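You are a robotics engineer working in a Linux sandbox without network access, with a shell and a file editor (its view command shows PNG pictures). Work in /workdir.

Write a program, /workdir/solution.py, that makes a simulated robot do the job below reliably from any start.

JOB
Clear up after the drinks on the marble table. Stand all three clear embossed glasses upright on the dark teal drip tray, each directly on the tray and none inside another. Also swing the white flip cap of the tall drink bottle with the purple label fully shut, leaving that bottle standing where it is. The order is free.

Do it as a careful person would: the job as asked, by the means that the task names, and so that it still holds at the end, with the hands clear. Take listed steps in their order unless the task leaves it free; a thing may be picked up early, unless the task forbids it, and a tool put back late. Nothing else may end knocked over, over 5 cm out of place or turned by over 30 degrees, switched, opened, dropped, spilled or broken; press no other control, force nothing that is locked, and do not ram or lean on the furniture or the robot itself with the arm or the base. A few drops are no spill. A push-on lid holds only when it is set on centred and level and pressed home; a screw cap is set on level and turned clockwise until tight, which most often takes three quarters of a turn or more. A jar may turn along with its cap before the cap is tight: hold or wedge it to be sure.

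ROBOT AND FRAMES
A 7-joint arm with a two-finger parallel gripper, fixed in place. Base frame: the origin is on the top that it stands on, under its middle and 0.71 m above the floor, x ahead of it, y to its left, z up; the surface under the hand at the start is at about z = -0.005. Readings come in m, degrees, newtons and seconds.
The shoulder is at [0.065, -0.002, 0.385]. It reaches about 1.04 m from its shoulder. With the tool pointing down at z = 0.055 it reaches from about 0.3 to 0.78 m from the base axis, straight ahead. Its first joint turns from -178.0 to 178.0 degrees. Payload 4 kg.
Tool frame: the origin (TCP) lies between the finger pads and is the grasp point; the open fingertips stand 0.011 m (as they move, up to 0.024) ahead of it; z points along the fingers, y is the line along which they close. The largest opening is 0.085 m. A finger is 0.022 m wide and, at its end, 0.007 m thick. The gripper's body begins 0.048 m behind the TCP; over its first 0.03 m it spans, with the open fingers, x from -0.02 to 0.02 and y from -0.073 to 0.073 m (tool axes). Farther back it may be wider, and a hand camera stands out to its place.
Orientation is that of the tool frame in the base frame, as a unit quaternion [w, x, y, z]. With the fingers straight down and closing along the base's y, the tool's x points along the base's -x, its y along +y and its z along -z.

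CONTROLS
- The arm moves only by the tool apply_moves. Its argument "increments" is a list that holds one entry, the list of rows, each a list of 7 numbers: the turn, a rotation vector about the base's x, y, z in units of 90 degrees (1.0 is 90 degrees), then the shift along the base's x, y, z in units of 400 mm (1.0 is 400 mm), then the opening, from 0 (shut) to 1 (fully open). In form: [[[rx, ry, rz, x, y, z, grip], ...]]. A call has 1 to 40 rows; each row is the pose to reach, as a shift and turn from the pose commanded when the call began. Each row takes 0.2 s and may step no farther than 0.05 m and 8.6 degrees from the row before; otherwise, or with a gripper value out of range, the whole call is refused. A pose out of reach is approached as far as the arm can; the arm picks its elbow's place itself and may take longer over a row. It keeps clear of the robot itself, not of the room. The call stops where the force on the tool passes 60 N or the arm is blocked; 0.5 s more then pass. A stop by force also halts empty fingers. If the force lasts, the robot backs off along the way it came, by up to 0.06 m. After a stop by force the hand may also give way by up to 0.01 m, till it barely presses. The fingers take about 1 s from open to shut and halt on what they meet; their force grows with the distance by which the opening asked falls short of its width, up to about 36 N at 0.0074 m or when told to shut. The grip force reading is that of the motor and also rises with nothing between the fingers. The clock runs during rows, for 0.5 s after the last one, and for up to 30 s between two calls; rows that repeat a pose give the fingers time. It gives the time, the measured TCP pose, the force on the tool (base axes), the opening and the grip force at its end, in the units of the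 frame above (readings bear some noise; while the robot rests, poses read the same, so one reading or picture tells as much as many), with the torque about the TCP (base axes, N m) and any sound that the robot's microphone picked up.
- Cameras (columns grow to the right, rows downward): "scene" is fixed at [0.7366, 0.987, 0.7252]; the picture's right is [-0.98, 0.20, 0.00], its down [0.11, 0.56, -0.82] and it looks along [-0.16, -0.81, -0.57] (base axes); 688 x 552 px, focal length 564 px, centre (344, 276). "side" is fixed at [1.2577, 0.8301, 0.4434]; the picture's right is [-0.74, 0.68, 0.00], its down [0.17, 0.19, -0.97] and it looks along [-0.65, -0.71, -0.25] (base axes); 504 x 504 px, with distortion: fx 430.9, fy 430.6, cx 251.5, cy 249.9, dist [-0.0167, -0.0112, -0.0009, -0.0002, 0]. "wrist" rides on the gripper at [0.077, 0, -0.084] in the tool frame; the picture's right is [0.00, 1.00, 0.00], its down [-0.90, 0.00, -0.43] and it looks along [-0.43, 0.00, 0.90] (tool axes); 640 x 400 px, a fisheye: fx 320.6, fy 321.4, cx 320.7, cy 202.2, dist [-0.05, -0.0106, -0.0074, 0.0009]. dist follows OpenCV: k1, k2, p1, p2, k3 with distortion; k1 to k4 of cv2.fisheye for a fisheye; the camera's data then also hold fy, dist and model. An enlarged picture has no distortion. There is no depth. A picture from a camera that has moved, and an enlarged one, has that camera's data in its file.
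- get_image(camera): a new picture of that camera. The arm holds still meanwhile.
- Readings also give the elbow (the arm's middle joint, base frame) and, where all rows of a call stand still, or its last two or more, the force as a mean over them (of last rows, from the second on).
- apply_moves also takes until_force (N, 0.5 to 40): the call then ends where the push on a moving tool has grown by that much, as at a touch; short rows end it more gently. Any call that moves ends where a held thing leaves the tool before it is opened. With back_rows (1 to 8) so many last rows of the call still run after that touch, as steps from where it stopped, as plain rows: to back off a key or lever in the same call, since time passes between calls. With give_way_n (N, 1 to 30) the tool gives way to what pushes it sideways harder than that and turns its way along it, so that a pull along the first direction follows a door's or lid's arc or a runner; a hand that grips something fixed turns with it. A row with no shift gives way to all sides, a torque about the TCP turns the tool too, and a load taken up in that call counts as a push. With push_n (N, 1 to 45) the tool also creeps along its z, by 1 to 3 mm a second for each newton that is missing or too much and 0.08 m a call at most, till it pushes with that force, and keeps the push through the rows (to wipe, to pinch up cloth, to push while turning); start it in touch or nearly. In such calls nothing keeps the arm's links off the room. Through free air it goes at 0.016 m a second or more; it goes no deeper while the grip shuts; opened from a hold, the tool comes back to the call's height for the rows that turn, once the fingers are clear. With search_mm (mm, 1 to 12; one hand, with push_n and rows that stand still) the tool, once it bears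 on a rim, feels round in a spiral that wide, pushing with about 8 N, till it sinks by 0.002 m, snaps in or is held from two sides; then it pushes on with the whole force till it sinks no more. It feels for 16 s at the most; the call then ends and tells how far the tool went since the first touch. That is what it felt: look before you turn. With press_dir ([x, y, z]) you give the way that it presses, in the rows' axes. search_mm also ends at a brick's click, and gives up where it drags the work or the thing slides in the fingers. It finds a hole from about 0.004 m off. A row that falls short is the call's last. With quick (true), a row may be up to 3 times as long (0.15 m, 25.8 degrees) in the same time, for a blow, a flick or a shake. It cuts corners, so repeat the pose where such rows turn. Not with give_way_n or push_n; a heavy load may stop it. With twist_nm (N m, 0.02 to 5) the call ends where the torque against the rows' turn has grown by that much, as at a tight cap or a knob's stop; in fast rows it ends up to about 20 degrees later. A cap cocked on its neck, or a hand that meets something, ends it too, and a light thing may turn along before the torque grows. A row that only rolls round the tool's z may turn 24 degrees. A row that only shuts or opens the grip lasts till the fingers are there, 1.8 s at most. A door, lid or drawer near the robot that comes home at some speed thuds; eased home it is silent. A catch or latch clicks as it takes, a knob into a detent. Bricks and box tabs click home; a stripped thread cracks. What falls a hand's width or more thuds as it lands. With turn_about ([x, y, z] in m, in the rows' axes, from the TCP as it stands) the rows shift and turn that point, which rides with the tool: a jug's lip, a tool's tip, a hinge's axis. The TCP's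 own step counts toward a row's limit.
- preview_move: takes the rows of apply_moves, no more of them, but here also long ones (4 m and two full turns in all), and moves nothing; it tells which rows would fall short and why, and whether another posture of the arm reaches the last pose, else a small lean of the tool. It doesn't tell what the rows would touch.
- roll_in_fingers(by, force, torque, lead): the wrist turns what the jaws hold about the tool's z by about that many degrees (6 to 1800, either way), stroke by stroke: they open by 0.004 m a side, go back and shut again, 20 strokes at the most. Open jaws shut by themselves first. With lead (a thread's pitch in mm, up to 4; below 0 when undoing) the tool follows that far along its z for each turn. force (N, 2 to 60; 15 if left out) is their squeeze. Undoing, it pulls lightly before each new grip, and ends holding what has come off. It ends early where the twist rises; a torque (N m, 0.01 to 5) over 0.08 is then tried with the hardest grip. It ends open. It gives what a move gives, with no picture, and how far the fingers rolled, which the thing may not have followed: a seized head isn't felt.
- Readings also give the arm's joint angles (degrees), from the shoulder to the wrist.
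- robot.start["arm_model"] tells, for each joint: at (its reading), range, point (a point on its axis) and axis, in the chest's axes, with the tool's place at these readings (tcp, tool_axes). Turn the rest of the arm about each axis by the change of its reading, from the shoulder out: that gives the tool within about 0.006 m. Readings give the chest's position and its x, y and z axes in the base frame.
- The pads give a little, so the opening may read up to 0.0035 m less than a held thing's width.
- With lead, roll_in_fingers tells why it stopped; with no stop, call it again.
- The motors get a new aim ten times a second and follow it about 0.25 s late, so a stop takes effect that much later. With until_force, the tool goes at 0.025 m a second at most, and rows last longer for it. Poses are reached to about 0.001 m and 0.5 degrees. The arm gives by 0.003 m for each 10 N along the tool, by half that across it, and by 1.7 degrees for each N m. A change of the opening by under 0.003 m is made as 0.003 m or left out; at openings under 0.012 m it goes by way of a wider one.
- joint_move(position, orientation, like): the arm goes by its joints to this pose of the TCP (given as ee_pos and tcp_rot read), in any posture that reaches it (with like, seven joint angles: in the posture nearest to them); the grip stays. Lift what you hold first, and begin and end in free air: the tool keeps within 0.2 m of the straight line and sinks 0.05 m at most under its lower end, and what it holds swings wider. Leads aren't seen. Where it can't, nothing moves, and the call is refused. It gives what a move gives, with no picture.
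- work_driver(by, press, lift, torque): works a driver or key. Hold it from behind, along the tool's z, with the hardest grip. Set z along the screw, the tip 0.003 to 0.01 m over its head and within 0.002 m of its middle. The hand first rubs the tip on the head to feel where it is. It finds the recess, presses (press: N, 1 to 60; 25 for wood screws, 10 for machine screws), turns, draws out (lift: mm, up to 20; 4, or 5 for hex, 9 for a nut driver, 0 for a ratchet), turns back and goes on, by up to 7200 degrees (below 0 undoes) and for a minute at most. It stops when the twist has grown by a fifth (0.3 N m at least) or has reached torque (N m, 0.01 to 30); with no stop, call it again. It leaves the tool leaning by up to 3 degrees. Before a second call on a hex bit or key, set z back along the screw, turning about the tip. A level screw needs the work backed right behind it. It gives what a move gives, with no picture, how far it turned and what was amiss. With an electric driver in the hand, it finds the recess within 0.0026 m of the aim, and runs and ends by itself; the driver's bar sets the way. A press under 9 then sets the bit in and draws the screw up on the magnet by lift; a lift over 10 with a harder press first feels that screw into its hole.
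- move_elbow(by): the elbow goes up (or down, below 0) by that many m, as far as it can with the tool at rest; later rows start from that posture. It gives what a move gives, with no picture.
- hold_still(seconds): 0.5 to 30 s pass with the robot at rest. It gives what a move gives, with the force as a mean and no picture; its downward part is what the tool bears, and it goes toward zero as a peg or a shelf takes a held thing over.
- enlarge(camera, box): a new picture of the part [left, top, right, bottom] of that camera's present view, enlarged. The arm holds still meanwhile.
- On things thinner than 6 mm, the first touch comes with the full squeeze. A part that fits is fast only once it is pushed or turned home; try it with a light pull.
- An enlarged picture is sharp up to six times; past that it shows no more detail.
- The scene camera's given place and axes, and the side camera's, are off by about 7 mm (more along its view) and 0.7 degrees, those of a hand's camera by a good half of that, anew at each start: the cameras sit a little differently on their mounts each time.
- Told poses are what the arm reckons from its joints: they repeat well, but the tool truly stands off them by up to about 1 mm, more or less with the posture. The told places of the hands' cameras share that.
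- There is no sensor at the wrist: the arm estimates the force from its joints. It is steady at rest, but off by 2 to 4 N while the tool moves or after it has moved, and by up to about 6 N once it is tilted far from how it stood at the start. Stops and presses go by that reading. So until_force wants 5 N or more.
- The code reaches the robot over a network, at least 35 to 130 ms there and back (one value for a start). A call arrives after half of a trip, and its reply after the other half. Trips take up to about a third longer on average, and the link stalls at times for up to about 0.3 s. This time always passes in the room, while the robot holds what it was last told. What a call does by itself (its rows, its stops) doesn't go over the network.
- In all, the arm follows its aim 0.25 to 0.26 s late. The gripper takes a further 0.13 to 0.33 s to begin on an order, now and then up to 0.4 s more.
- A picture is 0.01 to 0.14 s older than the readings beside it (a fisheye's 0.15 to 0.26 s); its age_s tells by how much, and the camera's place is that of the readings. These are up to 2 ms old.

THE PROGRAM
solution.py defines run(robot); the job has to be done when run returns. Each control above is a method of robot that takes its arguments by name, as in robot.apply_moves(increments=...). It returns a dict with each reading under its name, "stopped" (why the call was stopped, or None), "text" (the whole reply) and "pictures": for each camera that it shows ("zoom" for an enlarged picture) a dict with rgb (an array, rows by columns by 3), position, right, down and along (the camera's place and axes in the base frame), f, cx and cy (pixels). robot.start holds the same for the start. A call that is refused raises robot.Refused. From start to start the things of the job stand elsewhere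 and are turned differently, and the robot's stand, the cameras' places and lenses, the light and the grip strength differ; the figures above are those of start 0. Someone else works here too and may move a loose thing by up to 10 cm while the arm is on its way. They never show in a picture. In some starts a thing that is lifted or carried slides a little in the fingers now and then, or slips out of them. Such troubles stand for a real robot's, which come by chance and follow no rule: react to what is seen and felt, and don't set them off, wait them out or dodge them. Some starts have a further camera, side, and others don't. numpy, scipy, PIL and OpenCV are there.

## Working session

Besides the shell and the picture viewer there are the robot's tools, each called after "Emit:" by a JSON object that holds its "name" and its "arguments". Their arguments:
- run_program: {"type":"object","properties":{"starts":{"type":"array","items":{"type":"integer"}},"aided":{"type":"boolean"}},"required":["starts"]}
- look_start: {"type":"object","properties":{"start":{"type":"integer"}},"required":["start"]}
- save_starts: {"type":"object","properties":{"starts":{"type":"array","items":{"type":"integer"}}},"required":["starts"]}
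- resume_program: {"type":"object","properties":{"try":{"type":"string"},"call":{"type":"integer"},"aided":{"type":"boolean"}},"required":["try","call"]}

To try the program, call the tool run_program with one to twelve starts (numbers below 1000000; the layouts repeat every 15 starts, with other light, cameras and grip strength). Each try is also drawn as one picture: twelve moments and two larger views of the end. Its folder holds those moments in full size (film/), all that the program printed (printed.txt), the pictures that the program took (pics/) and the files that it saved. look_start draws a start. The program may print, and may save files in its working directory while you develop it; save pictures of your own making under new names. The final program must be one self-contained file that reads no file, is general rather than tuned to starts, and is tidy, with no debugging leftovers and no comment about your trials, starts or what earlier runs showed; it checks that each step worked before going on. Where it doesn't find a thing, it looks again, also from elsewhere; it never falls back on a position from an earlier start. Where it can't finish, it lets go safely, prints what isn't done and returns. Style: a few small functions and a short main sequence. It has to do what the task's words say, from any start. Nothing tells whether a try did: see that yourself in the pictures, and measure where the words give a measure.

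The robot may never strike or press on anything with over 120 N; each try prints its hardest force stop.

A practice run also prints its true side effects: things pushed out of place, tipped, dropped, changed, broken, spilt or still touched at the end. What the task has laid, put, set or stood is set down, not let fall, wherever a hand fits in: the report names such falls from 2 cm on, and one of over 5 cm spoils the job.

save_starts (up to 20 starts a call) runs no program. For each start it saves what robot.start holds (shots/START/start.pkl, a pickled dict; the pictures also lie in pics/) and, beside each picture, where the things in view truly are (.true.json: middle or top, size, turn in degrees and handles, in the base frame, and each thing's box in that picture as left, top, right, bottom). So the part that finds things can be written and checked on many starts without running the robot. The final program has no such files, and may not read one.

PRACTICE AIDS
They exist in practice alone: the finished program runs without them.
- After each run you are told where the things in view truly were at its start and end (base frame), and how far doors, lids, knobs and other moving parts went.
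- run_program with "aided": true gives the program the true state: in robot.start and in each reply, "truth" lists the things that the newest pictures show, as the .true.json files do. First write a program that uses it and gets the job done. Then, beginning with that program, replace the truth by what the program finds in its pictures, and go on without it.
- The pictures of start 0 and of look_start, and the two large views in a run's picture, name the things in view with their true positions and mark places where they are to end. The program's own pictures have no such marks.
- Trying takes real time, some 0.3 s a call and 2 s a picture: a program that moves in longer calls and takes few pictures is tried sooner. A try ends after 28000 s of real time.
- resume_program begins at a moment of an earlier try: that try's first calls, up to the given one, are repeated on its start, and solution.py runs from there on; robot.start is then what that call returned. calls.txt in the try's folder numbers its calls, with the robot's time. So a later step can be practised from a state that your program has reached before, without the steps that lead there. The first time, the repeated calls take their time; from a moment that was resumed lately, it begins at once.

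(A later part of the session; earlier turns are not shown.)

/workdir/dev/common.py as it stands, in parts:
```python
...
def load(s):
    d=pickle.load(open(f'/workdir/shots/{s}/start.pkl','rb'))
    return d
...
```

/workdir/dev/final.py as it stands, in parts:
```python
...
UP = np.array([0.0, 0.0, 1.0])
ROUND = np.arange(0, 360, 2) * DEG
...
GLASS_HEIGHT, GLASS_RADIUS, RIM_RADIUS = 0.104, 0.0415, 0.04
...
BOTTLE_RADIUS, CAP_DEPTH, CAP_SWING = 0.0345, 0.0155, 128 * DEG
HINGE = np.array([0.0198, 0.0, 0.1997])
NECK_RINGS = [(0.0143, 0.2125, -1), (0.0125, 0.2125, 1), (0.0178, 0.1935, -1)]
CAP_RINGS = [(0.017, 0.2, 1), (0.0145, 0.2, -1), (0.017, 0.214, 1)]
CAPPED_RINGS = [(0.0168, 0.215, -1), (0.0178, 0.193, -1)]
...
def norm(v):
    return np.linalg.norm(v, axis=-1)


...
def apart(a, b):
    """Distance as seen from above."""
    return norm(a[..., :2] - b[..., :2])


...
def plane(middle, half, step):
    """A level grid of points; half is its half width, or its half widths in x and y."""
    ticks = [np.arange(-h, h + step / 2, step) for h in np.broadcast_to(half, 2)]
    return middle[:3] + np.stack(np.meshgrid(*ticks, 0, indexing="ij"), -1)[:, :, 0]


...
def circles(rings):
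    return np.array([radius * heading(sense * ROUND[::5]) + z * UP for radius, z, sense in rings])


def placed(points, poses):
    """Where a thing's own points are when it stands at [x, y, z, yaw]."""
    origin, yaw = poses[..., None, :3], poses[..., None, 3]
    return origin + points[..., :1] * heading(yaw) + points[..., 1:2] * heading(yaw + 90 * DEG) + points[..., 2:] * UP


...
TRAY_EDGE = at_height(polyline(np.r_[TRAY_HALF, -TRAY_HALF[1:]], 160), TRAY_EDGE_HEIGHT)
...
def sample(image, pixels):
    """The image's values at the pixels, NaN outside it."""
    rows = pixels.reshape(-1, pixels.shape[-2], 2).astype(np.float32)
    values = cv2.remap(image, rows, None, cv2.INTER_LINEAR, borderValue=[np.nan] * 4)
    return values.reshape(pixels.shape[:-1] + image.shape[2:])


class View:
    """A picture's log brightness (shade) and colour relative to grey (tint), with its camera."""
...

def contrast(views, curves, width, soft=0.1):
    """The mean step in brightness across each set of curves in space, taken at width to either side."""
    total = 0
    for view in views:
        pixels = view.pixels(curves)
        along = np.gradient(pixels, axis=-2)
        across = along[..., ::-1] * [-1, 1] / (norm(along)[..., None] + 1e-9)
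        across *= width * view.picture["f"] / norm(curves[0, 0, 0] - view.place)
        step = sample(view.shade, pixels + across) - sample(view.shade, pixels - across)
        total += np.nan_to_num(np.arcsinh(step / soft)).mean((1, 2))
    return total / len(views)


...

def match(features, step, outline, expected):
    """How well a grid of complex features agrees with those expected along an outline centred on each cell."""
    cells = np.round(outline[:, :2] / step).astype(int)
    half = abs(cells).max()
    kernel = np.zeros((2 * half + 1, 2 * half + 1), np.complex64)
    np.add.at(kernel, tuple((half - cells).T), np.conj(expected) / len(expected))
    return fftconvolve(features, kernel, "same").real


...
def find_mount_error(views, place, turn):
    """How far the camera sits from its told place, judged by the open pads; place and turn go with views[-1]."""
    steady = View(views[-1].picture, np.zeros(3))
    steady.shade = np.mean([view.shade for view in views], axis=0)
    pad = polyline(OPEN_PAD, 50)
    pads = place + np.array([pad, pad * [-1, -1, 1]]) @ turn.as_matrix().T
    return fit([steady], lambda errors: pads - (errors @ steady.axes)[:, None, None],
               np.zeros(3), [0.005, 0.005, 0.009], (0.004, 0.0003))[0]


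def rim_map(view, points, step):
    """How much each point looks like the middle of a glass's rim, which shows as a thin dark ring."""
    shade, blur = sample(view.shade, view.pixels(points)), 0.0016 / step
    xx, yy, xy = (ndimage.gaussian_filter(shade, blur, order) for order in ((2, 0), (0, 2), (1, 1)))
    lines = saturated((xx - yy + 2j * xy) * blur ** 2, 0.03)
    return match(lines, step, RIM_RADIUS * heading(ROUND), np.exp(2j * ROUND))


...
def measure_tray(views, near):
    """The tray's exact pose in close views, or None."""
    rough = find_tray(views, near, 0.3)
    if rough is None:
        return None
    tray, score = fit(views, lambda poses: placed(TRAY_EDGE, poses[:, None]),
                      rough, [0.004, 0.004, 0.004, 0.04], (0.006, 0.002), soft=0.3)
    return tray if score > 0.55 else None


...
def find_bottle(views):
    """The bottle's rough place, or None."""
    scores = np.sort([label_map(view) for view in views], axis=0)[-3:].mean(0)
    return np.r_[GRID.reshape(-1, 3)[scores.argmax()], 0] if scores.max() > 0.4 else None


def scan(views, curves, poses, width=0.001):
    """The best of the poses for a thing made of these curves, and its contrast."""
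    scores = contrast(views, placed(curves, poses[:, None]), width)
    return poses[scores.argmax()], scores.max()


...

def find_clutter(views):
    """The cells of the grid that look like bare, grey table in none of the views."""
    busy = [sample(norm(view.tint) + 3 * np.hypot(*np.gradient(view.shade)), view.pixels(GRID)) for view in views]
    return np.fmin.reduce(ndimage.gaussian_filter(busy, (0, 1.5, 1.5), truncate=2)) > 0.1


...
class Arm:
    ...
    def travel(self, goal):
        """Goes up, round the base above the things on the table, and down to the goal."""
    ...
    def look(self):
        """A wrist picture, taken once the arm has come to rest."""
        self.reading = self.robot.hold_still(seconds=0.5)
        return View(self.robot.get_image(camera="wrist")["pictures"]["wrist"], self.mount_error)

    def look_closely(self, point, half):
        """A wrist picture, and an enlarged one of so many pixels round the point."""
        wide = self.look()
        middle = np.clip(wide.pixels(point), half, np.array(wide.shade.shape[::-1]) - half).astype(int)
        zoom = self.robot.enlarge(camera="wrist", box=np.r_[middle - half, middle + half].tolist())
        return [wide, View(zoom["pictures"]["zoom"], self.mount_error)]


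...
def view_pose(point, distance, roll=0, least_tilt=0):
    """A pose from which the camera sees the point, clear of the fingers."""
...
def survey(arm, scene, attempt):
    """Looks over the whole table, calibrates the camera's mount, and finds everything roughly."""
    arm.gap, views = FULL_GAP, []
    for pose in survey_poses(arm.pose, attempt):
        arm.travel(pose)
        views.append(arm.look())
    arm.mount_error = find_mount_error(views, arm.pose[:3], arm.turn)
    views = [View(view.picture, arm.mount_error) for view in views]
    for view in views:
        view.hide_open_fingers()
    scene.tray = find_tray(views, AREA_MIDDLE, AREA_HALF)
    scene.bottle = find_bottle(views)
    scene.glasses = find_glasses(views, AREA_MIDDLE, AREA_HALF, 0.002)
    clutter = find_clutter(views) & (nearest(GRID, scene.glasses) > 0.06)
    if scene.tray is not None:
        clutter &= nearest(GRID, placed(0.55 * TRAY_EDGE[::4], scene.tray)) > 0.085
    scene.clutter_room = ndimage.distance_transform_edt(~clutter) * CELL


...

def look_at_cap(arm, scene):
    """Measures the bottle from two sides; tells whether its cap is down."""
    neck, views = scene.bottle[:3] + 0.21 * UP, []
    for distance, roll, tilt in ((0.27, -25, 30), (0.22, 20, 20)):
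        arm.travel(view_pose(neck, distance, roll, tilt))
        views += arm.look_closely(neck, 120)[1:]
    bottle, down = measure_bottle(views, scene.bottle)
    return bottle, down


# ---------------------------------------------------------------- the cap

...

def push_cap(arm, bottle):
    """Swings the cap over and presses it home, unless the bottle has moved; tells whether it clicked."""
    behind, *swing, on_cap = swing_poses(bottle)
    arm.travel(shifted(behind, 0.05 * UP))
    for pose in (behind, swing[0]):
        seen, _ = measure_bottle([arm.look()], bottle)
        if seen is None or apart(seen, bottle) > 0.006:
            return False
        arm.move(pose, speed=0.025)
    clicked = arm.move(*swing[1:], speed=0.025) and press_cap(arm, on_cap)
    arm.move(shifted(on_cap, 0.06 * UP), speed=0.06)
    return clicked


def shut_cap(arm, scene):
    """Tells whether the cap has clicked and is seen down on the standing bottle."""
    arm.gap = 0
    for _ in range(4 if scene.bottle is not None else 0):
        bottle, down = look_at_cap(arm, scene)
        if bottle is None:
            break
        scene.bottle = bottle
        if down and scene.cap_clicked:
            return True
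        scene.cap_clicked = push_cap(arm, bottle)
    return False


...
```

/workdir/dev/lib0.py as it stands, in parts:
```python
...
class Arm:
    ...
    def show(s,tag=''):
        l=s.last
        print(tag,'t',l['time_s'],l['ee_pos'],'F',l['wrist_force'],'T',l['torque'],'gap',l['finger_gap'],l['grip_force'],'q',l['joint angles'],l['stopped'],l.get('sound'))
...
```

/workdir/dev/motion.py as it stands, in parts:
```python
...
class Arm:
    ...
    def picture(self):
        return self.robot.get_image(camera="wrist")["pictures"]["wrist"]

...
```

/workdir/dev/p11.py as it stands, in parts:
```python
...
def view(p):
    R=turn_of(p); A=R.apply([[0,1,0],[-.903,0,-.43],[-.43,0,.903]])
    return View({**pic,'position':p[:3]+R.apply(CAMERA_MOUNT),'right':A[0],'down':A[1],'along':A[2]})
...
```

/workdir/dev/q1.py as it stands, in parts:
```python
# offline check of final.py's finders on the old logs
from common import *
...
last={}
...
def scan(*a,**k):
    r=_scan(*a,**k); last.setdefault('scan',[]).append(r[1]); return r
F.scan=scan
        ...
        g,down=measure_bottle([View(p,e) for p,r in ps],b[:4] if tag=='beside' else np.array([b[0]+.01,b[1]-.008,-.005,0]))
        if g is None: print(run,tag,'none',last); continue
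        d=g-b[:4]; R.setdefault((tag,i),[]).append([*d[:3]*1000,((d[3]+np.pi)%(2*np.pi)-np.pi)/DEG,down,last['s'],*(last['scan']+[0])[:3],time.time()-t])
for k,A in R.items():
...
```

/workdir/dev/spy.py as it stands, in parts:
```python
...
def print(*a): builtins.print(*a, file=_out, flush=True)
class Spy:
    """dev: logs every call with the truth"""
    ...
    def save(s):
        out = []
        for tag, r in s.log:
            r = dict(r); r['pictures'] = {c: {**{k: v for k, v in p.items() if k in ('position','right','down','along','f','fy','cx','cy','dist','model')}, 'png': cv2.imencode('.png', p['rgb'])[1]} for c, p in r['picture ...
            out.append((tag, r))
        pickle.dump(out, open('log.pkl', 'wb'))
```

View /workdir/dev/m.jpg

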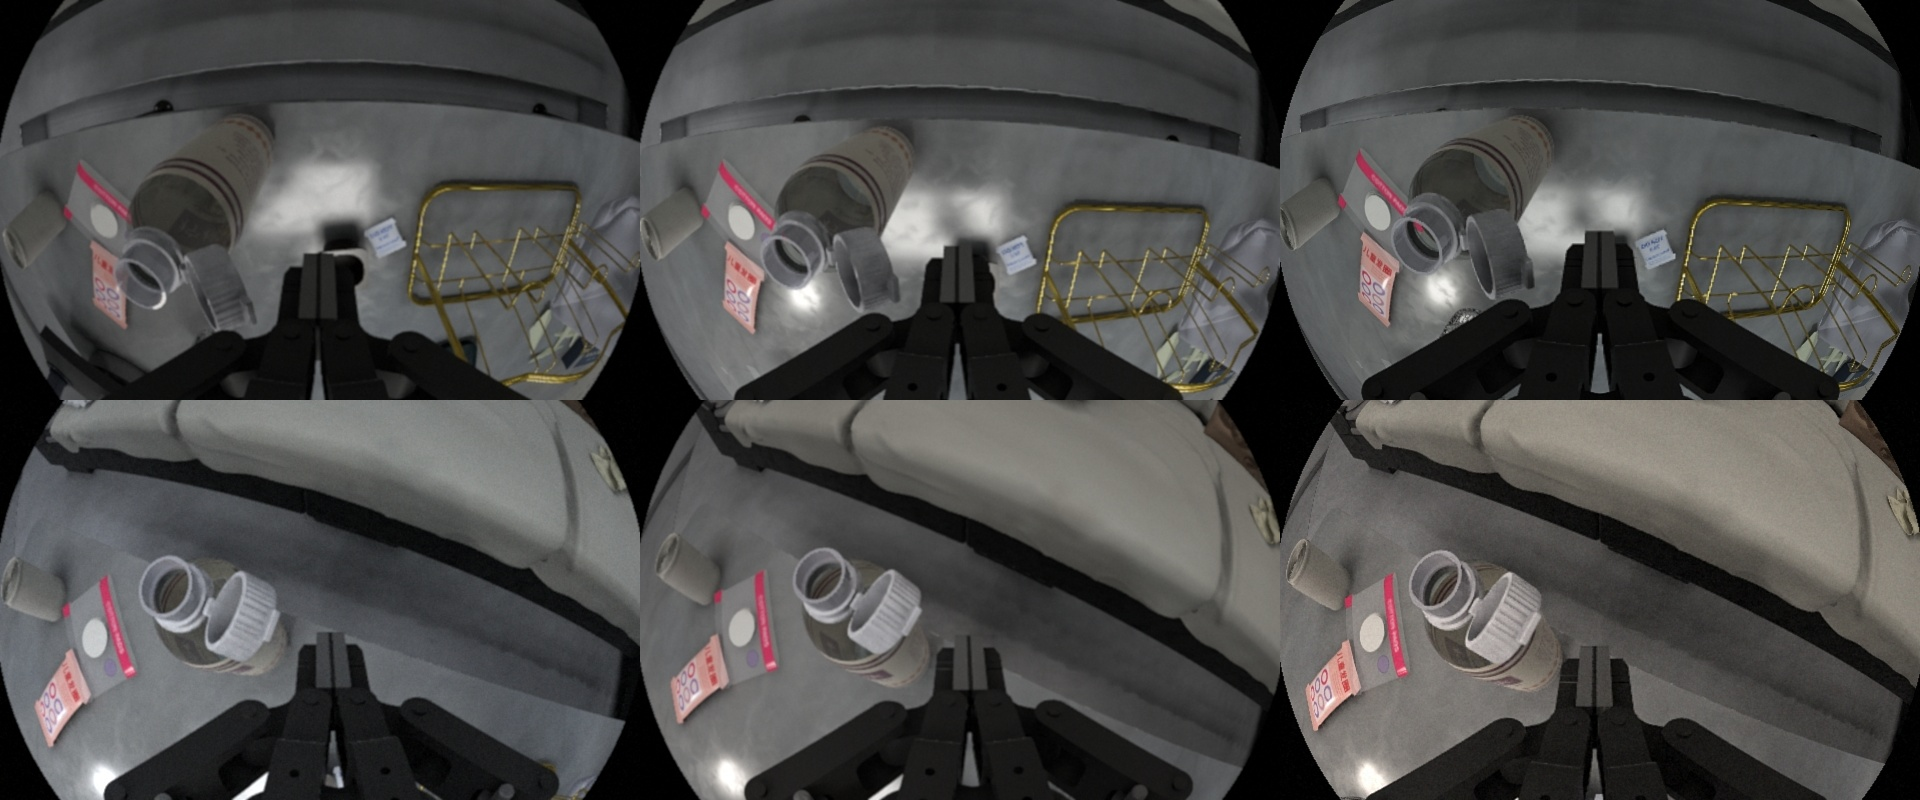

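```bash
cd /workdir/dev && cat > q2.py <<'E'
from common import *
import final as F
from final import *
np.set_printoptions(precision=2,suppress=True,linewidth=200)
D=pickle.load(open('cap.pkl','rb'))
def con(view,curves,width,soft,rev):
    pixels = view.pixels(curves); along = np.gradient(pixels, axis=-2)
    across = along[..., ::-1] * [-1, 1] / (norm(along)[..., None] + 1e-9)
    across *= width * view.pic["f"] / norm(curves[0, 0, 0] - view.place)
    step = sample(view.shade, pixels + across) - sample(view.shade, pixels - across)
    a=np.nan_to_num(np.arcsinh(step / soft)); return np.maximum(a,-rev*a).mean((1, 2))
cap = HINGE + (circles(CAP_RINGS) - HINGE) @ Rotation.from_euler("y", CAP_SWING).as_matrix().T
N=circles(NECK_RINGS)
G={}
for d in D:
    for k,(v,b) in enumerate(d['cap']+d['beside']):
        spots = plane(b, 0.006, 0.0005).reshape(-1, 3); poses = np.c_[spots, np.full(len(spots), b[3])]
        G.setdefault(k,[]).append((v,poses[con(v,placed(N,poses[:,None]),.001,.1,-1).argmax()]))
for w,soft,rev in((.001,.1,-1),(.001,.1,0),(.001,.03,0),(.001,.03,.5),(.001,.03,1),(.0006,.03,.5),(.0006,.03,0),(.0006,.03,-1),(.001,.02,-1)):
    print(w,soft,rev,end=' ')
    for k,it in G.items():
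        m=[]
        for v,b in it:
            s=con(v,placed(cap,(b+ROUND[:,None]*[0,0,0,1])[:,None]),w,soft,rev); s=s-np.median(s); m.append(s[10:-10].max()/max(s[:3].max(),s[-2:].max()))
        print(np.sort(m)[-3:],end=' ')
    m=[]
    for v,b in G[2]:
        spots = plane(b, 0.03, 0.001).reshape(-1, 3); poses = np.c_[spots, np.full(len(spots), b[3])]
        s=con(v,placed(np.r_[N,cap],poses[:,None]),w,soft,rev); s=s-np.median(s); m.append(s[apart(poses,b)>.005].max()/s[apart(poses,b)<.003].max())
    print('xy',np.sort(m)[-3:])
E
python3 q2.py
```

```text
0.001 0.1 -1 [0.49 0.54 0.57] [0.26 0.26 0.34] [0.81 0.87 1.05] xy [0.69 0.85 0.89]
0.001 0.1 0 [0.48 0.55 0.55] [0.34 0.39 0.43] [0.41 0.45 0.67] xy [0.54 0.55 0.55]
0.001 0.03 0 [0.52 0.57 0.59] [0.36 0.41 0.46] [0.46 0.56 0.72] xy [0.57 0.58 0.58]
0.001 0.03 0.5 [0.52 0.58 0.58] [0.45 0.48 0.51] [0.48 0.49 0.53] xy [0.54 0.55 0.56]
0.001 0.03 1 [0.56 0.57 0.59] [0.57 0.58 0.59] [0.54 0.57 0.66] xy [0.55 0.55 0.57]
0.0006 0.03 0.5 [0.52 0.56 0.58] [0.39 0.43 0.46] [0.46 0.47 0.51] xy [0.46 0.49 0.51]
0.0006 0.03 0 [0.53 0.56 0.59] [0.29 0.36 0.42] [0.41 0.46 0.53] xy [0.52 0.55 0.57]
0.0006 0.03 -1 [0.55 0.56 0.6 ] [0.25 0.25 0.32] [0.77 0.83 1.03] xy [0.66 0.73 0.88]
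0.001 0.02 -1 [0.54 0.59 0.61] [0.28 0.35 0.38] [0.87 1.07 1.3 ] xy [0.73 0.86 0.95]
```

```bash
cd /workdir/dev && python3 - <<'E'
s=open('q1.py').read()
s=s.replace("        d=g-b[:4];","        if tag=='cap' and abs(np.sin((g[3]-b[3])/2))>.05: print(run,i,g,b,last)\n        d=g-b[:4];").replace("append(r[1]); return r","append(r[1]); last.setdefault('p',[]).append(r[0]*100); return r")
open('q1.py','w').write(s)
E
python3 q1.py | grep -v '^ '
```

```text
005_start14 beside none {'scan': [np.float32(0.92526853), np.float32(0.8533733), np.float32(0.5642924)], 'p': [array([ 64.49,   3.18,   0.  , -87.73]), array([ 61.99,   3.38,   0.  , -87.73]), array([ 64.49,   3.18,   0.  , 362.56])], 's': np.float32(0.5641704)}
006_start7 beside none {'scan': [np.float32(0.94884515), np.float32(0.7751529), np.float32(0.34415135)], 'p': [array([  76.26,    8.35,   -0.6 , -155.08]), array([  72.66,    8.55,   -0.6 , -155.08]), array([ 76.26,   8.35,  -0.6 , 302.2 ])], 's': np.float32(0.45113972)}
009_start11 beside none {'scan': [np.float32(0.9407769), np.float32(0.9931495), np.float32(0.42093292)], 'p': [array([  76.48,   -0.25,   -0.6 , -161.08]), array([  72.88,    0.15,   -0.6 , -161.08]), array([ 76.48,  -0.25,  -0.6 , 271.76])], 's': np.float32(0.4965025)}
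009_start13 1 [ 0.71  0.61 -0.    4.25] [ 0.71  0.61 -0.   -1.52  2.23] {'scan': [np.float32(1.5402182), np.float32(0.9239059), np.float32(0.43422624)], 'p': [array([71.  , 60.75, -0.5 ,  0.  ]), array([70.9 , 60.45, -0.5 ,  0.  ]), array([ 71.  ,  60.75,  -0.5 , 418.88])], 's': np.float32(0.9230788)}
009_start23 1 [ 0.98 -0.12 -0.    5.34] [ 0.98 -0.12  0.   -2.42  2.23] {'scan': [np.float32(1.5691451), np.float32(0.9136851), np.float32(0.30313948)], 'p': [array([ 98.64, -12.45,  -0.5 ,   0.  ]), array([ 97.74, -12.65,  -0.5 ,   0.  ]), array([ 98.64, -12.45,  -0.5 , 534.07])], 's': np.float32(0.96146387)}
('cap', 0) 22
('cap', 1) 22
('shut', 0) 22
('shut', 1) 22
('beside', 0) 19
```

```bash
cd /workdir/dev && python3 - <<'E'
s=open('final.py').read()
a=s.index('def contrast('); b=s.index('def match(')
s=s[:a]+'''def contrast(views, curves, width, soft=0.1, signed=True):
    """The mean step in brightness across each set of curves in space, taken at width to either side.

    If signed, a step counts as positive where a curve that runs anticlockwise is darker inside.
    """
    total = 0
    for view in views:
        pixels = view.pixels(curves)
        along = np.gradient(pixels, axis=-2)
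        across = along[..., ::-1] * [-1, 1] / (norm(along)[..., None] + 1e-9)
        across *= width * view.picture["f"] / norm(curves[0, 0, 0] - view.place)
        step = np.nan_to_num(sample(view.shade, pixels + across) - sample(view.shade, pixels - across))
        total += np.arcsinh((step if signed else abs(step)) / soft).mean((1, 2))
    return total / len(views)


def scan(views, curves, poses, signed=True):
    """Of these poses for a thing made of the curves, the one with the most contrast, and that contrast."""
    scores = contrast(views, placed(curves, poses[:, None]), 0.001, signed=signed)
    return poses[scores.argmax()], scores.max()


def fit(views, curves, pose, spread, widths, **scoring):
    """Like scan, but homes in on the best pose from a rough one, with ever narrower widths."""
    random = np.random.default_rng(0)
    scatter = np.diag(np.square(spread))
    for width in np.geomspace(*widths, 14):
        poses = random.multivariate_normal(pose, scatter, 300)
        scores = contrast(views, placed(curves, poses[:, None]), width, **scoring)
        best = poses[np.argsort(-scores)[:20]]
        scatter = 0.3 * scatter + 0.7 * (best - pose).T @ (best - pose) / len(best)
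        pose = best.mean(0)
    return pose, scores.max()


'''+s[b:]
s=s.replace('''    return fit([steady], lambda errors: pads - (errors @ steady.axes)[:, None, None],
               np.zeros(3), [0.005, 0.005, 0.009], (0.004, 0.0003))[0]''','''    seeming_shift, _ = fit([steady], pads, np.zeros(4), [0.006, 0.006, 0.008, 0], (0.004, 0.0003))
    return -steady.axes @ seeming_shift[:3]''')
s=s.replace('''    tray, score = fit(views, lambda poses: placed(TRAY_EDGE, poses[:, None]),
                      rough, [0.004, 0.004, 0.004, 0.04], (0.006, 0.002), soft=0.3)''','''    tray, score = fit(views, TRAY_EDGE, rough, [0.004, 0.004, 0.004, 0.04], (0.006, 0.002), soft=0.3)''')
a=s.index('def scan(views, curves, poses, width'); b=s.index('def find_clutter(')
s=s[:a]+'''def bottle_curves(cap_down):
    """The edges of the bottle's white top."""
    if cap_down:
        return circles(CAPPED_RINGS)
    cap = HINGE + (circles(CAP_RINGS) - HINGE) @ Rotation.from_euler("y", CAP_SWING).as_matrix().T
    return np.r_[circles(NECK_RINGS), cap]


def poses_round(pose):
    spots = plane(pose, 0.03, 0.001).reshape(-1, 3)
    return np.c_[spots, np.full(len(spots), pose[3])]


def measure_bottle(views, near):
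    """The bottle's exact pose in a close view, or None, and whether its cap is down."""
    bare, bare_score = scan(views, circles(NECK_RINGS), poses_round(near))
    capped, capped_score = scan(views, circles(CAPPED_RINGS), poses_round(near))
    cap_down = bare_score < 0.65 * capped_score
    if (capped_score if cap_down else bare_score) < 1:
        return None, False
    curves = bottle_curves(cap_down)
    rough = capped if cap_down else scan(views, curves, bare + ROUND[:, None] * [0, 0, 0, 1], signed=False)[0]
    spread = [0.0015, 0.0015, 0, 0] if cap_down else [0.0015, 0.0015, 0.003, 0.04]
    return fit(views, curves, rough, spread, (0.001, 0.0004), signed=False)[0], cap_down


'''+s[b:]
a=s.index('def look_at_cap('); b=s.index('# ---------------------------------------------------------------- the cap')
s=s[:a]+'''def look_at_cap(arm, near):
    """The bottle's pose, once looks from two sides agree on it, or None, and whether its cap is down."""
    neck, looks = near[:3] + 0.21 * UP, []
    for roll, tilt in ((-25, 35), (25, 35), (0, 50), (-50, 25)):
        arm.travel(view_pose(neck, 0.24, roll, tilt))
        bottle, cap_down = measure_bottle(arm.look_closely(neck, 120)[1:], near)
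        if bottle is None:
            continue
        for before, was_down in looks:
            if was_down == cap_down and norm(placed(HINGE, before) - placed(HINGE, bottle)) < 0.006:
                return np.r_[(before[:3] + bottle[:3]) / 2, bottle[3]], cap_down
        looks.append((bottle, cap_down))
    return None, False


'''+s[b:]
s=s.replace('''def push_cap(arm, bottle):''','''def push_cap(arm, bottle, cap_down):''').replace('''        seen, _ = measure_bottle([arm.look()], bottle)
        if seen is None or apart(seen, bottle) > 0.006:''','''        seen, _ = scan([arm.look()], bottle_curves(cap_down), poses_round(bottle), signed=False)
        if apart(seen, bottle) > 0.006:''').replace('''        bottle, down = look_at_cap(arm, scene)''','''        bottle, cap_down = look_at_cap(arm, scene.bottle)''').replace("if down and scene.cap_clicked","if cap_down and scene.cap_clicked").replace("push_cap(arm, bottle)\n","push_cap(arm, bottle, cap_down)\n")
s=s.replace("(0.0145, 0.2, -1)","(0.0145, 0.2, 1)")
open('final.py','w').write(s)
s=open('q1.py').read()
s=s.replace("        if g is None:","        if tag=='beside': g,_=scan([View(p,e) for p,r in ps],bottle_curves(False),poses_round(b),signed=False); last['s']=0; last['scan']=[_,1]\n        if g is None:")
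open('q1.py','w').write(s)
E
python3 q1.py
```

```text
('cap', 0) 22
 mean [-0.9  -0.13 -0.02 -0.24  0.    1.5   1.71  0.9   1.78  0.16] 
 sd   [1.23 1.07 1.28 0.35 0.   0.1  0.12 0.07 0.09 0.01] 
 min  [-2.43 -2.08 -2.94 -1.02  0.    1.35  1.46  0.79  1.56  0.15] 
 max  [3.02 2.36 2.4  0.27 0.   1.72 1.95 1.1  1.95 0.17] 1.3611893099458219 2.2973975617248947
('cap', 1) 22
 mean [-1.35 -1.24 -0.01 -0.17  0.    1.58  1.74  1.1   1.81  0.16] 
 sd   [0.91 1.06 0.93 0.45 0.   0.07 0.13 0.36 0.07 0.01] 
 min  [-3.42 -4.04 -2.14 -0.9   0.    1.46  1.51  0.74  1.67  0.15] 
 max  [0.56 0.58 1.83 1.04 0.   1.77 1.99 2.13 1.93 0.17] 0.7885125160467531 2.3924634892496703
('shut', 0) 22
 mean [ -0.79  -0.67  -1.59 120.93   1.     1.16   0.56   1.54   0.     0.11] 
 sd   [ 1.71  1.08  2.87 22.91  0.    0.16  0.06  0.1   0.    0.  ] 
 min  [-3.17 -2.89 -5.   50.27  1.    0.75  0.47  1.29  0.    0.1 ] 
 max  [  2.89   1.25   4.   138.22   1.     1.41   0.71   1.78   0.     0.11] 0.3177360661729866 0.44689509757504614
('shut', 1) 22
 mean [ -1.29  -1.58  -1.59 120.93   1.     1.32   0.67   1.74   0.     0.11] 
 sd   [ 1.56  1.31  2.87 22.91  0.    0.15  0.11  0.1   0.    0.  ] 
 min  [-4.36 -4.06 -5.   50.27  1.    0.94  0.48  1.51  0.    0.1 ] 
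 max  [  2.05   1.28   4.   138.22   1.     1.53   0.92   2.     0.     0.11] 0.2972430294173168 0.534672174236501
('beside', 0) 22
 mean [-1.36  0.05  0.    0.    0.    0.    1.7   1.    0.    0.27] 
 sd   [0.93 1.02 0.   0.   0.   0.   0.08 0.   0.   0.04] 
 min  [-3.   -2.    0.    0.    0.    0.    1.43  1.    0.    0.18] 
 max  [1.   2.   0.   0.   0.   0.   1.8  1.   0.   0.32] 1.4343793392181396 1.8036439418792725
```

```bash
cd /workdir/dev && python3 - <<'E'
s=open('final.py').read()
s=s.replace("    scene.bottle = find_bottle(views)\n","""    bottle = find_bottle(views)
    if bottle is None or scene.bottle is None or apart(bottle, scene.bottle) > 0.025:
        scene.bottle = bottle
""")
open('final.py','w').write(s)
E
cat > tail.py <<'E'

import sys as _sys, time as _time
np.set_printoptions(precision=3, suppress=True, linewidth=200)
_S = {}
def _T(n): return [t for t in getattr(_S['spy'], 'truth', []) if t['name'] == n]
def _wrap(name, show):
    f = globals()[name]
    def g(*a, **k):
        t = _time.process_time(); r = f(*a, **k); print('>', name, show(r, a), '%.1fs' % (_time.process_time() - t)); return r
    globals()[name] = g
def _tagged(name):
    f = globals()[name]
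    def g(*a, **k):
        print('==', name); _S['spy'].tag = name; return f(*a, **k)
    globals()[name] = g
def _glasses(r, a):
    out = []
    for g in r:
        sc = max(rim_map(v, plane(g + GLASS_HEIGHT * UP, 0.06, a[3]), a[3]).max() for v in a[0])
        d = [(g[:2] - t['centre'][:2]) * 1000 for t in _T('embossed glass')]
        out.append(f"{g[:2]} s={sc:.2f} e={min(norm(np.array(d))) if d else -1:.1f}")
    return ' | '.join(out)
_wrap('find_glasses', _glasses)
for _n in ('find_mount_error', 'find_bottle', 'measure_bottle', 'plan_move', 'fit', 'scan'): _wrap(_n, lambda r, a: r)
_wrap('measure_tray', lambda r, a: (r, [(r[:3] - [*t['centre'][:2], t['foot_top_z'][0]]) * 1000 for t in _T('drip tray') if r is not None]))
_wrap('carry_route', lambda r, a: (r[0], r[-1], round(norm(np.diff(r, axis=0)).sum(), 3)))
for _n in ('survey', 'look_at_tray', 'look_for_glass', 'look_at_cap', 'push_cap', 'press_cap', 'pinch_glass', 'tray_has_moved', 'let_go'): _tagged(_n)
_run = run
def run(robot):
    spy = _S['spy'] = Spy(robot)
    try: _run(spy); print('RETURNED')
    finally: spy.save()
E
cat final.py spy.py tail.py > ../solution.py; df -h /workdir | tail -1
```

```text
/dev/vda        252G  2.6G   79G   4% /
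```

Emit:
{"name": "run_program", "arguments": {"starts": [2,5,7,14], "aided": true}}

```text
start 2: the program ran to its end; ended at 240 s after 168 calls; force stops 0; side effects: none; picture: runs/010_start2/film.png
truly, at the start (base frame, m): embossed glass middle [0.57, 0.441, 0.051], turned 130.0 degrees; drip tray middle [0.332, 0.202, 0.006], turned 176.0 degrees; embossed glass middle [0.768, 0.217, 0.051], turned 122.0 degrees; embossed glass middle [0.902, 0.138, 0.051], turned -122.0 degrees; bottle flip cap middle [0.953, -0.031, 0.209], turned to 128.0 degrees (shut 0.0, open 150.0)
truly, at the end (base frame, m): embossed glass middle [0.256, 0.237, 0.054], turned 146.0 degrees; drip tray middle [0.332, 0.202, 0.006], turned 176.0 degrees; embossed glass middle [0.328, 0.171, 0.054], turned 140.0 degrees; embossed glass middle [0.409, 0.227, 0.054], turned -105.0 degrees; bottle flip cap middle [0.981, 0.0, 0.21], turned to -0.0 degrees (shut 0.0, open 150.0)
truly, parts that move: bottle flip cap turns from 0 (shut) to 150 (open) degrees: 128 at the start, -0 to 128 on the way, -0 at the end; tea box flap turns from 0 (shut) to 160 (open) degrees: 79.9 at the start, 79.9 to 79.9 on the way, 79.9 at the end; left table drawer slides from 0 (shut) to 440 (open) mm: 0 at the start, 0 to 0 on the way, 0 at the end

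start 5: the program ran to its end; ended at 202 s after 151 calls; force stops 0; side effects: none; picture: runs/010_start5/film.png
truly, at the start (base frame, m): embossed glass middle [0.175, 0.648, 0.049], turned 143.0 degrees; drip tray middle [0.149, 0.351, 0.005], turned 1.0 degrees; embossed glass middle [0.331, 0.64, 0.049], turned -57.0 degrees; embossed glass middle [0.52, 0.542, 0.049], turned -80.0 degrees; bottle flip cap middle [0.748, 0.542, 0.207], turned to 128.0 degrees (shut 0.0, open 150.0); tea box flap middle [0.59, 0.01, 0.275], turned to 79.9 degrees (shut 0.0, open 160.0); glass rack middle [0.621, 0.268, 0.112], turned -90.0 degrees; tall tea box middle [0.608, -0.012, 0.12], turned -52.0 degrees; folded paper middle [0.409, 0.094, 0.003], its own corners [[0.332, 0.066, -0.003], [0.438, 0.076, -0.003], [0.423, 0.126, -0.003], [0.33, 0.072, -0.003]], 100% lying open; shopping bag middle [0.577, -0.065, 0.076]; folded paper middle [0.373, -0.016, 0.005], its own corners [[0.312, -0.008, 0.003], [0.4, -0.04, 0.002], [0.407, -0.005, 0.0], [0.313, -0.002, 0.002]], 100% lying open
truly, at the end (base frame, m): embossed glass middle [0.15, 0.323, 0.052], turned 149.0 degrees; drip tray middle [0.149, 0.351, 0.005], turned 1.0 degrees; embossed glass middle [0.072, 0.381, 0.052], turned -55.0 degrees; embossed glass middle [0.226, 0.384, 0.052], turned -85.0 degrees; bottle flip cap middle [0.748, 0.584, 0.208], turned to -0.0 degrees (shut 0.0, open 150.0)
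truly, parts that move: bottle flip cap turns from 0 (shut) to 150 (open) degrees: 128 at the start, -0 to 128 on the way, -0 at the end; tea box flap turns from 0 (shut) to 160 (open) degrees: 79.9 at the start, 79.9 to 79.9 on the way, 79.9 at the end; left table drawer slides from 0 (shut) to 440 (open) mm: 0 at the start, 0 to 0 on the way, 0 at the end

start 7: the program ran to its end; ended at 197 s after 136 calls; force stops 0; side effects: none; picture: runs/010_start7/film.png
truly, at the start (base frame, m): embossed glass middle [0.22, 0.265, 0.046], turned -56.0 degrees; drip tray middle [0.167, -0.288, 0.001], turned 158.0 degrees; embossed glass middle [0.442, 0.122, 0.046], turned 21.0 degrees; embossed glass middle [0.361, 0.281, 0.046], turned -43.0 degrees; bottle flip cap middle [0.757, 0.051, 0.204], turned to 128.0 degrees (shut 0.0, open 150.0); hair tie packet middle [0.549, 0.344, 0.001]; tissue roll middle [0.678, 0.429, 0.051], turned -89.0 degrees; tissue sheet middle [0.689, 0.416, 0.048], its own corners [[0.703, 0.461, -0.006], [0.7, 0.461, 0.101], [0.647, 0.415, 0.102], [0.648, 0.415, -0.006]], 6% lying open; tissue sheet middle [0.678, 0.443, 0.048], its own corners [[0.648, 0.416, -0.006], [0.646, 0.416, 0.102], [0.709, 0.419, 0.104], [0.708, 0.416, -0.004]], 6% lying open
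truly, at the end (base frame, m): embossed glass middle [0.228, -0.341, 0.049], turned -178.0 degrees; drip tray middle [0.167, -0.288, 0.001], turned 158.0 degrees; embossed glass middle [0.086, -0.281, 0.049], turned -79.0 degrees; embossed glass middle [0.179, -0.256, 0.049], turned -154.0 degrees; bottle flip cap middle [0.756, 0.092, 0.205], turned to -0.0 degrees (shut 0.0, open 150.0); folded paper middle [0.325, -0.483, -0.001], its own corners [[0.324, -0.42, 0.006], [0.32, -0.546, -0.006], [0.328, -0.546, -0.006], [0.33, -0.42, 0.006]], 100% lying open; folded paper middle [0.422, -0.401, -0.001], its own corners [[0.346, -0.429, -0.006], [0.453, -0.419, -0.006], [0.436, -0.369, -0.006], [0.344, -0.424, -0.006]], 100% lying open; folded paper middle [0.388, -0.512, 0.001], its own corners [[0.327, -0.504, -0.001], [0.415, -0.536, -0.001], [0.422, -0.5, -0.004], [0.328, -0.498, -0.001]], 100% lying open
truly, parts that move: bottle flip cap turns from 0 (shut) to 150 (open) degrees: 128 at the start, -0 to 128 on the way, -0 at the end; tea box flap turns from 0 (shut) to 160 (open) degrees: 79.9 at the start, 79.9 to 79.9 on the way, 79.9 at the end

start 14: the program ran to its end; ended at 186 s after 136 calls; force stops 0; side effects: none; picture: runs/010_start14/film.png
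truly, at the start (base frame, m): embossed glass middle [0.114, -0.255, 0.052], turned -81.0 degrees; drip tray middle [0.471, -0.408, 0.007], turned -33.0 degrees; embossed glass middle [0.247, -0.307, 0.052], turned 106.0 degrees; embossed glass middle [0.359, -0.093, 0.052], turned -70.0 degrees; bottle flip cap middle [0.673, 0.001, 0.21], turned to 128.0 degrees (shut 0.0, open 150.0); drink bottle middle [0.647, 0.033, 0.106], turned -50.0 degrees; empty cake cup middle [0.611, -0.125, 0.018], turned -45.0 degrees; desiccant sachet middle [0.658, -0.15, 0.004]; cotton pad middle [0.456, 0.14, 0.01], turned -94.0 degrees; cotton pad bag middle [0.457, 0.142, 0.008]; cotton pad middle [0.456, 0.142, 0.007], turned -94.0 degrees; cotton pad middle [0.456, 0.146, 0.003], turned -94.0 degrees; glass rack middle [0.748, -0.292, 0.114], turned -50.0 degrees
truly, at the end (base frame, m): embossed glass middle [0.391, -0.392, 0.055], turned -51.0 degrees; drip tray middle [0.471, -0.408, 0.007], turned -33.0 degrees; embossed glass middle [0.517, -0.473, 0.055], turned 121.0 degrees; embossed glass middle [0.487, -0.382, 0.055], turned -92.0 degrees; bottle flip cap middle [0.647, 0.033, 0.211], turned to -0.0 degrees (shut 0.0, open 150.0); glass rack middle [0.748, -0.292, 0.114], turned -50.0 degrees; folded paper middle [0.693, -0.561, 0.006], its own corners [[0.651, -0.631, 0.0], [0.727, -0.556, 0.0], [0.684, -0.527, 0.0], [0.646, -0.628, 0.0]], 100% lying open; empty cake cup middle [0.611, -0.125, 0.018], turned -45.0 degrees
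truly, parts that move: bottle flip cap turns from 0 (shut) to 150 (open) degrees: 128 at the start, -0 to 128 on the way, -0 at the end; left table drawer slides from 0 (shut) to 440 (open) mm: 0 at the start, 0 to 0 on the way, 0 at the end
```

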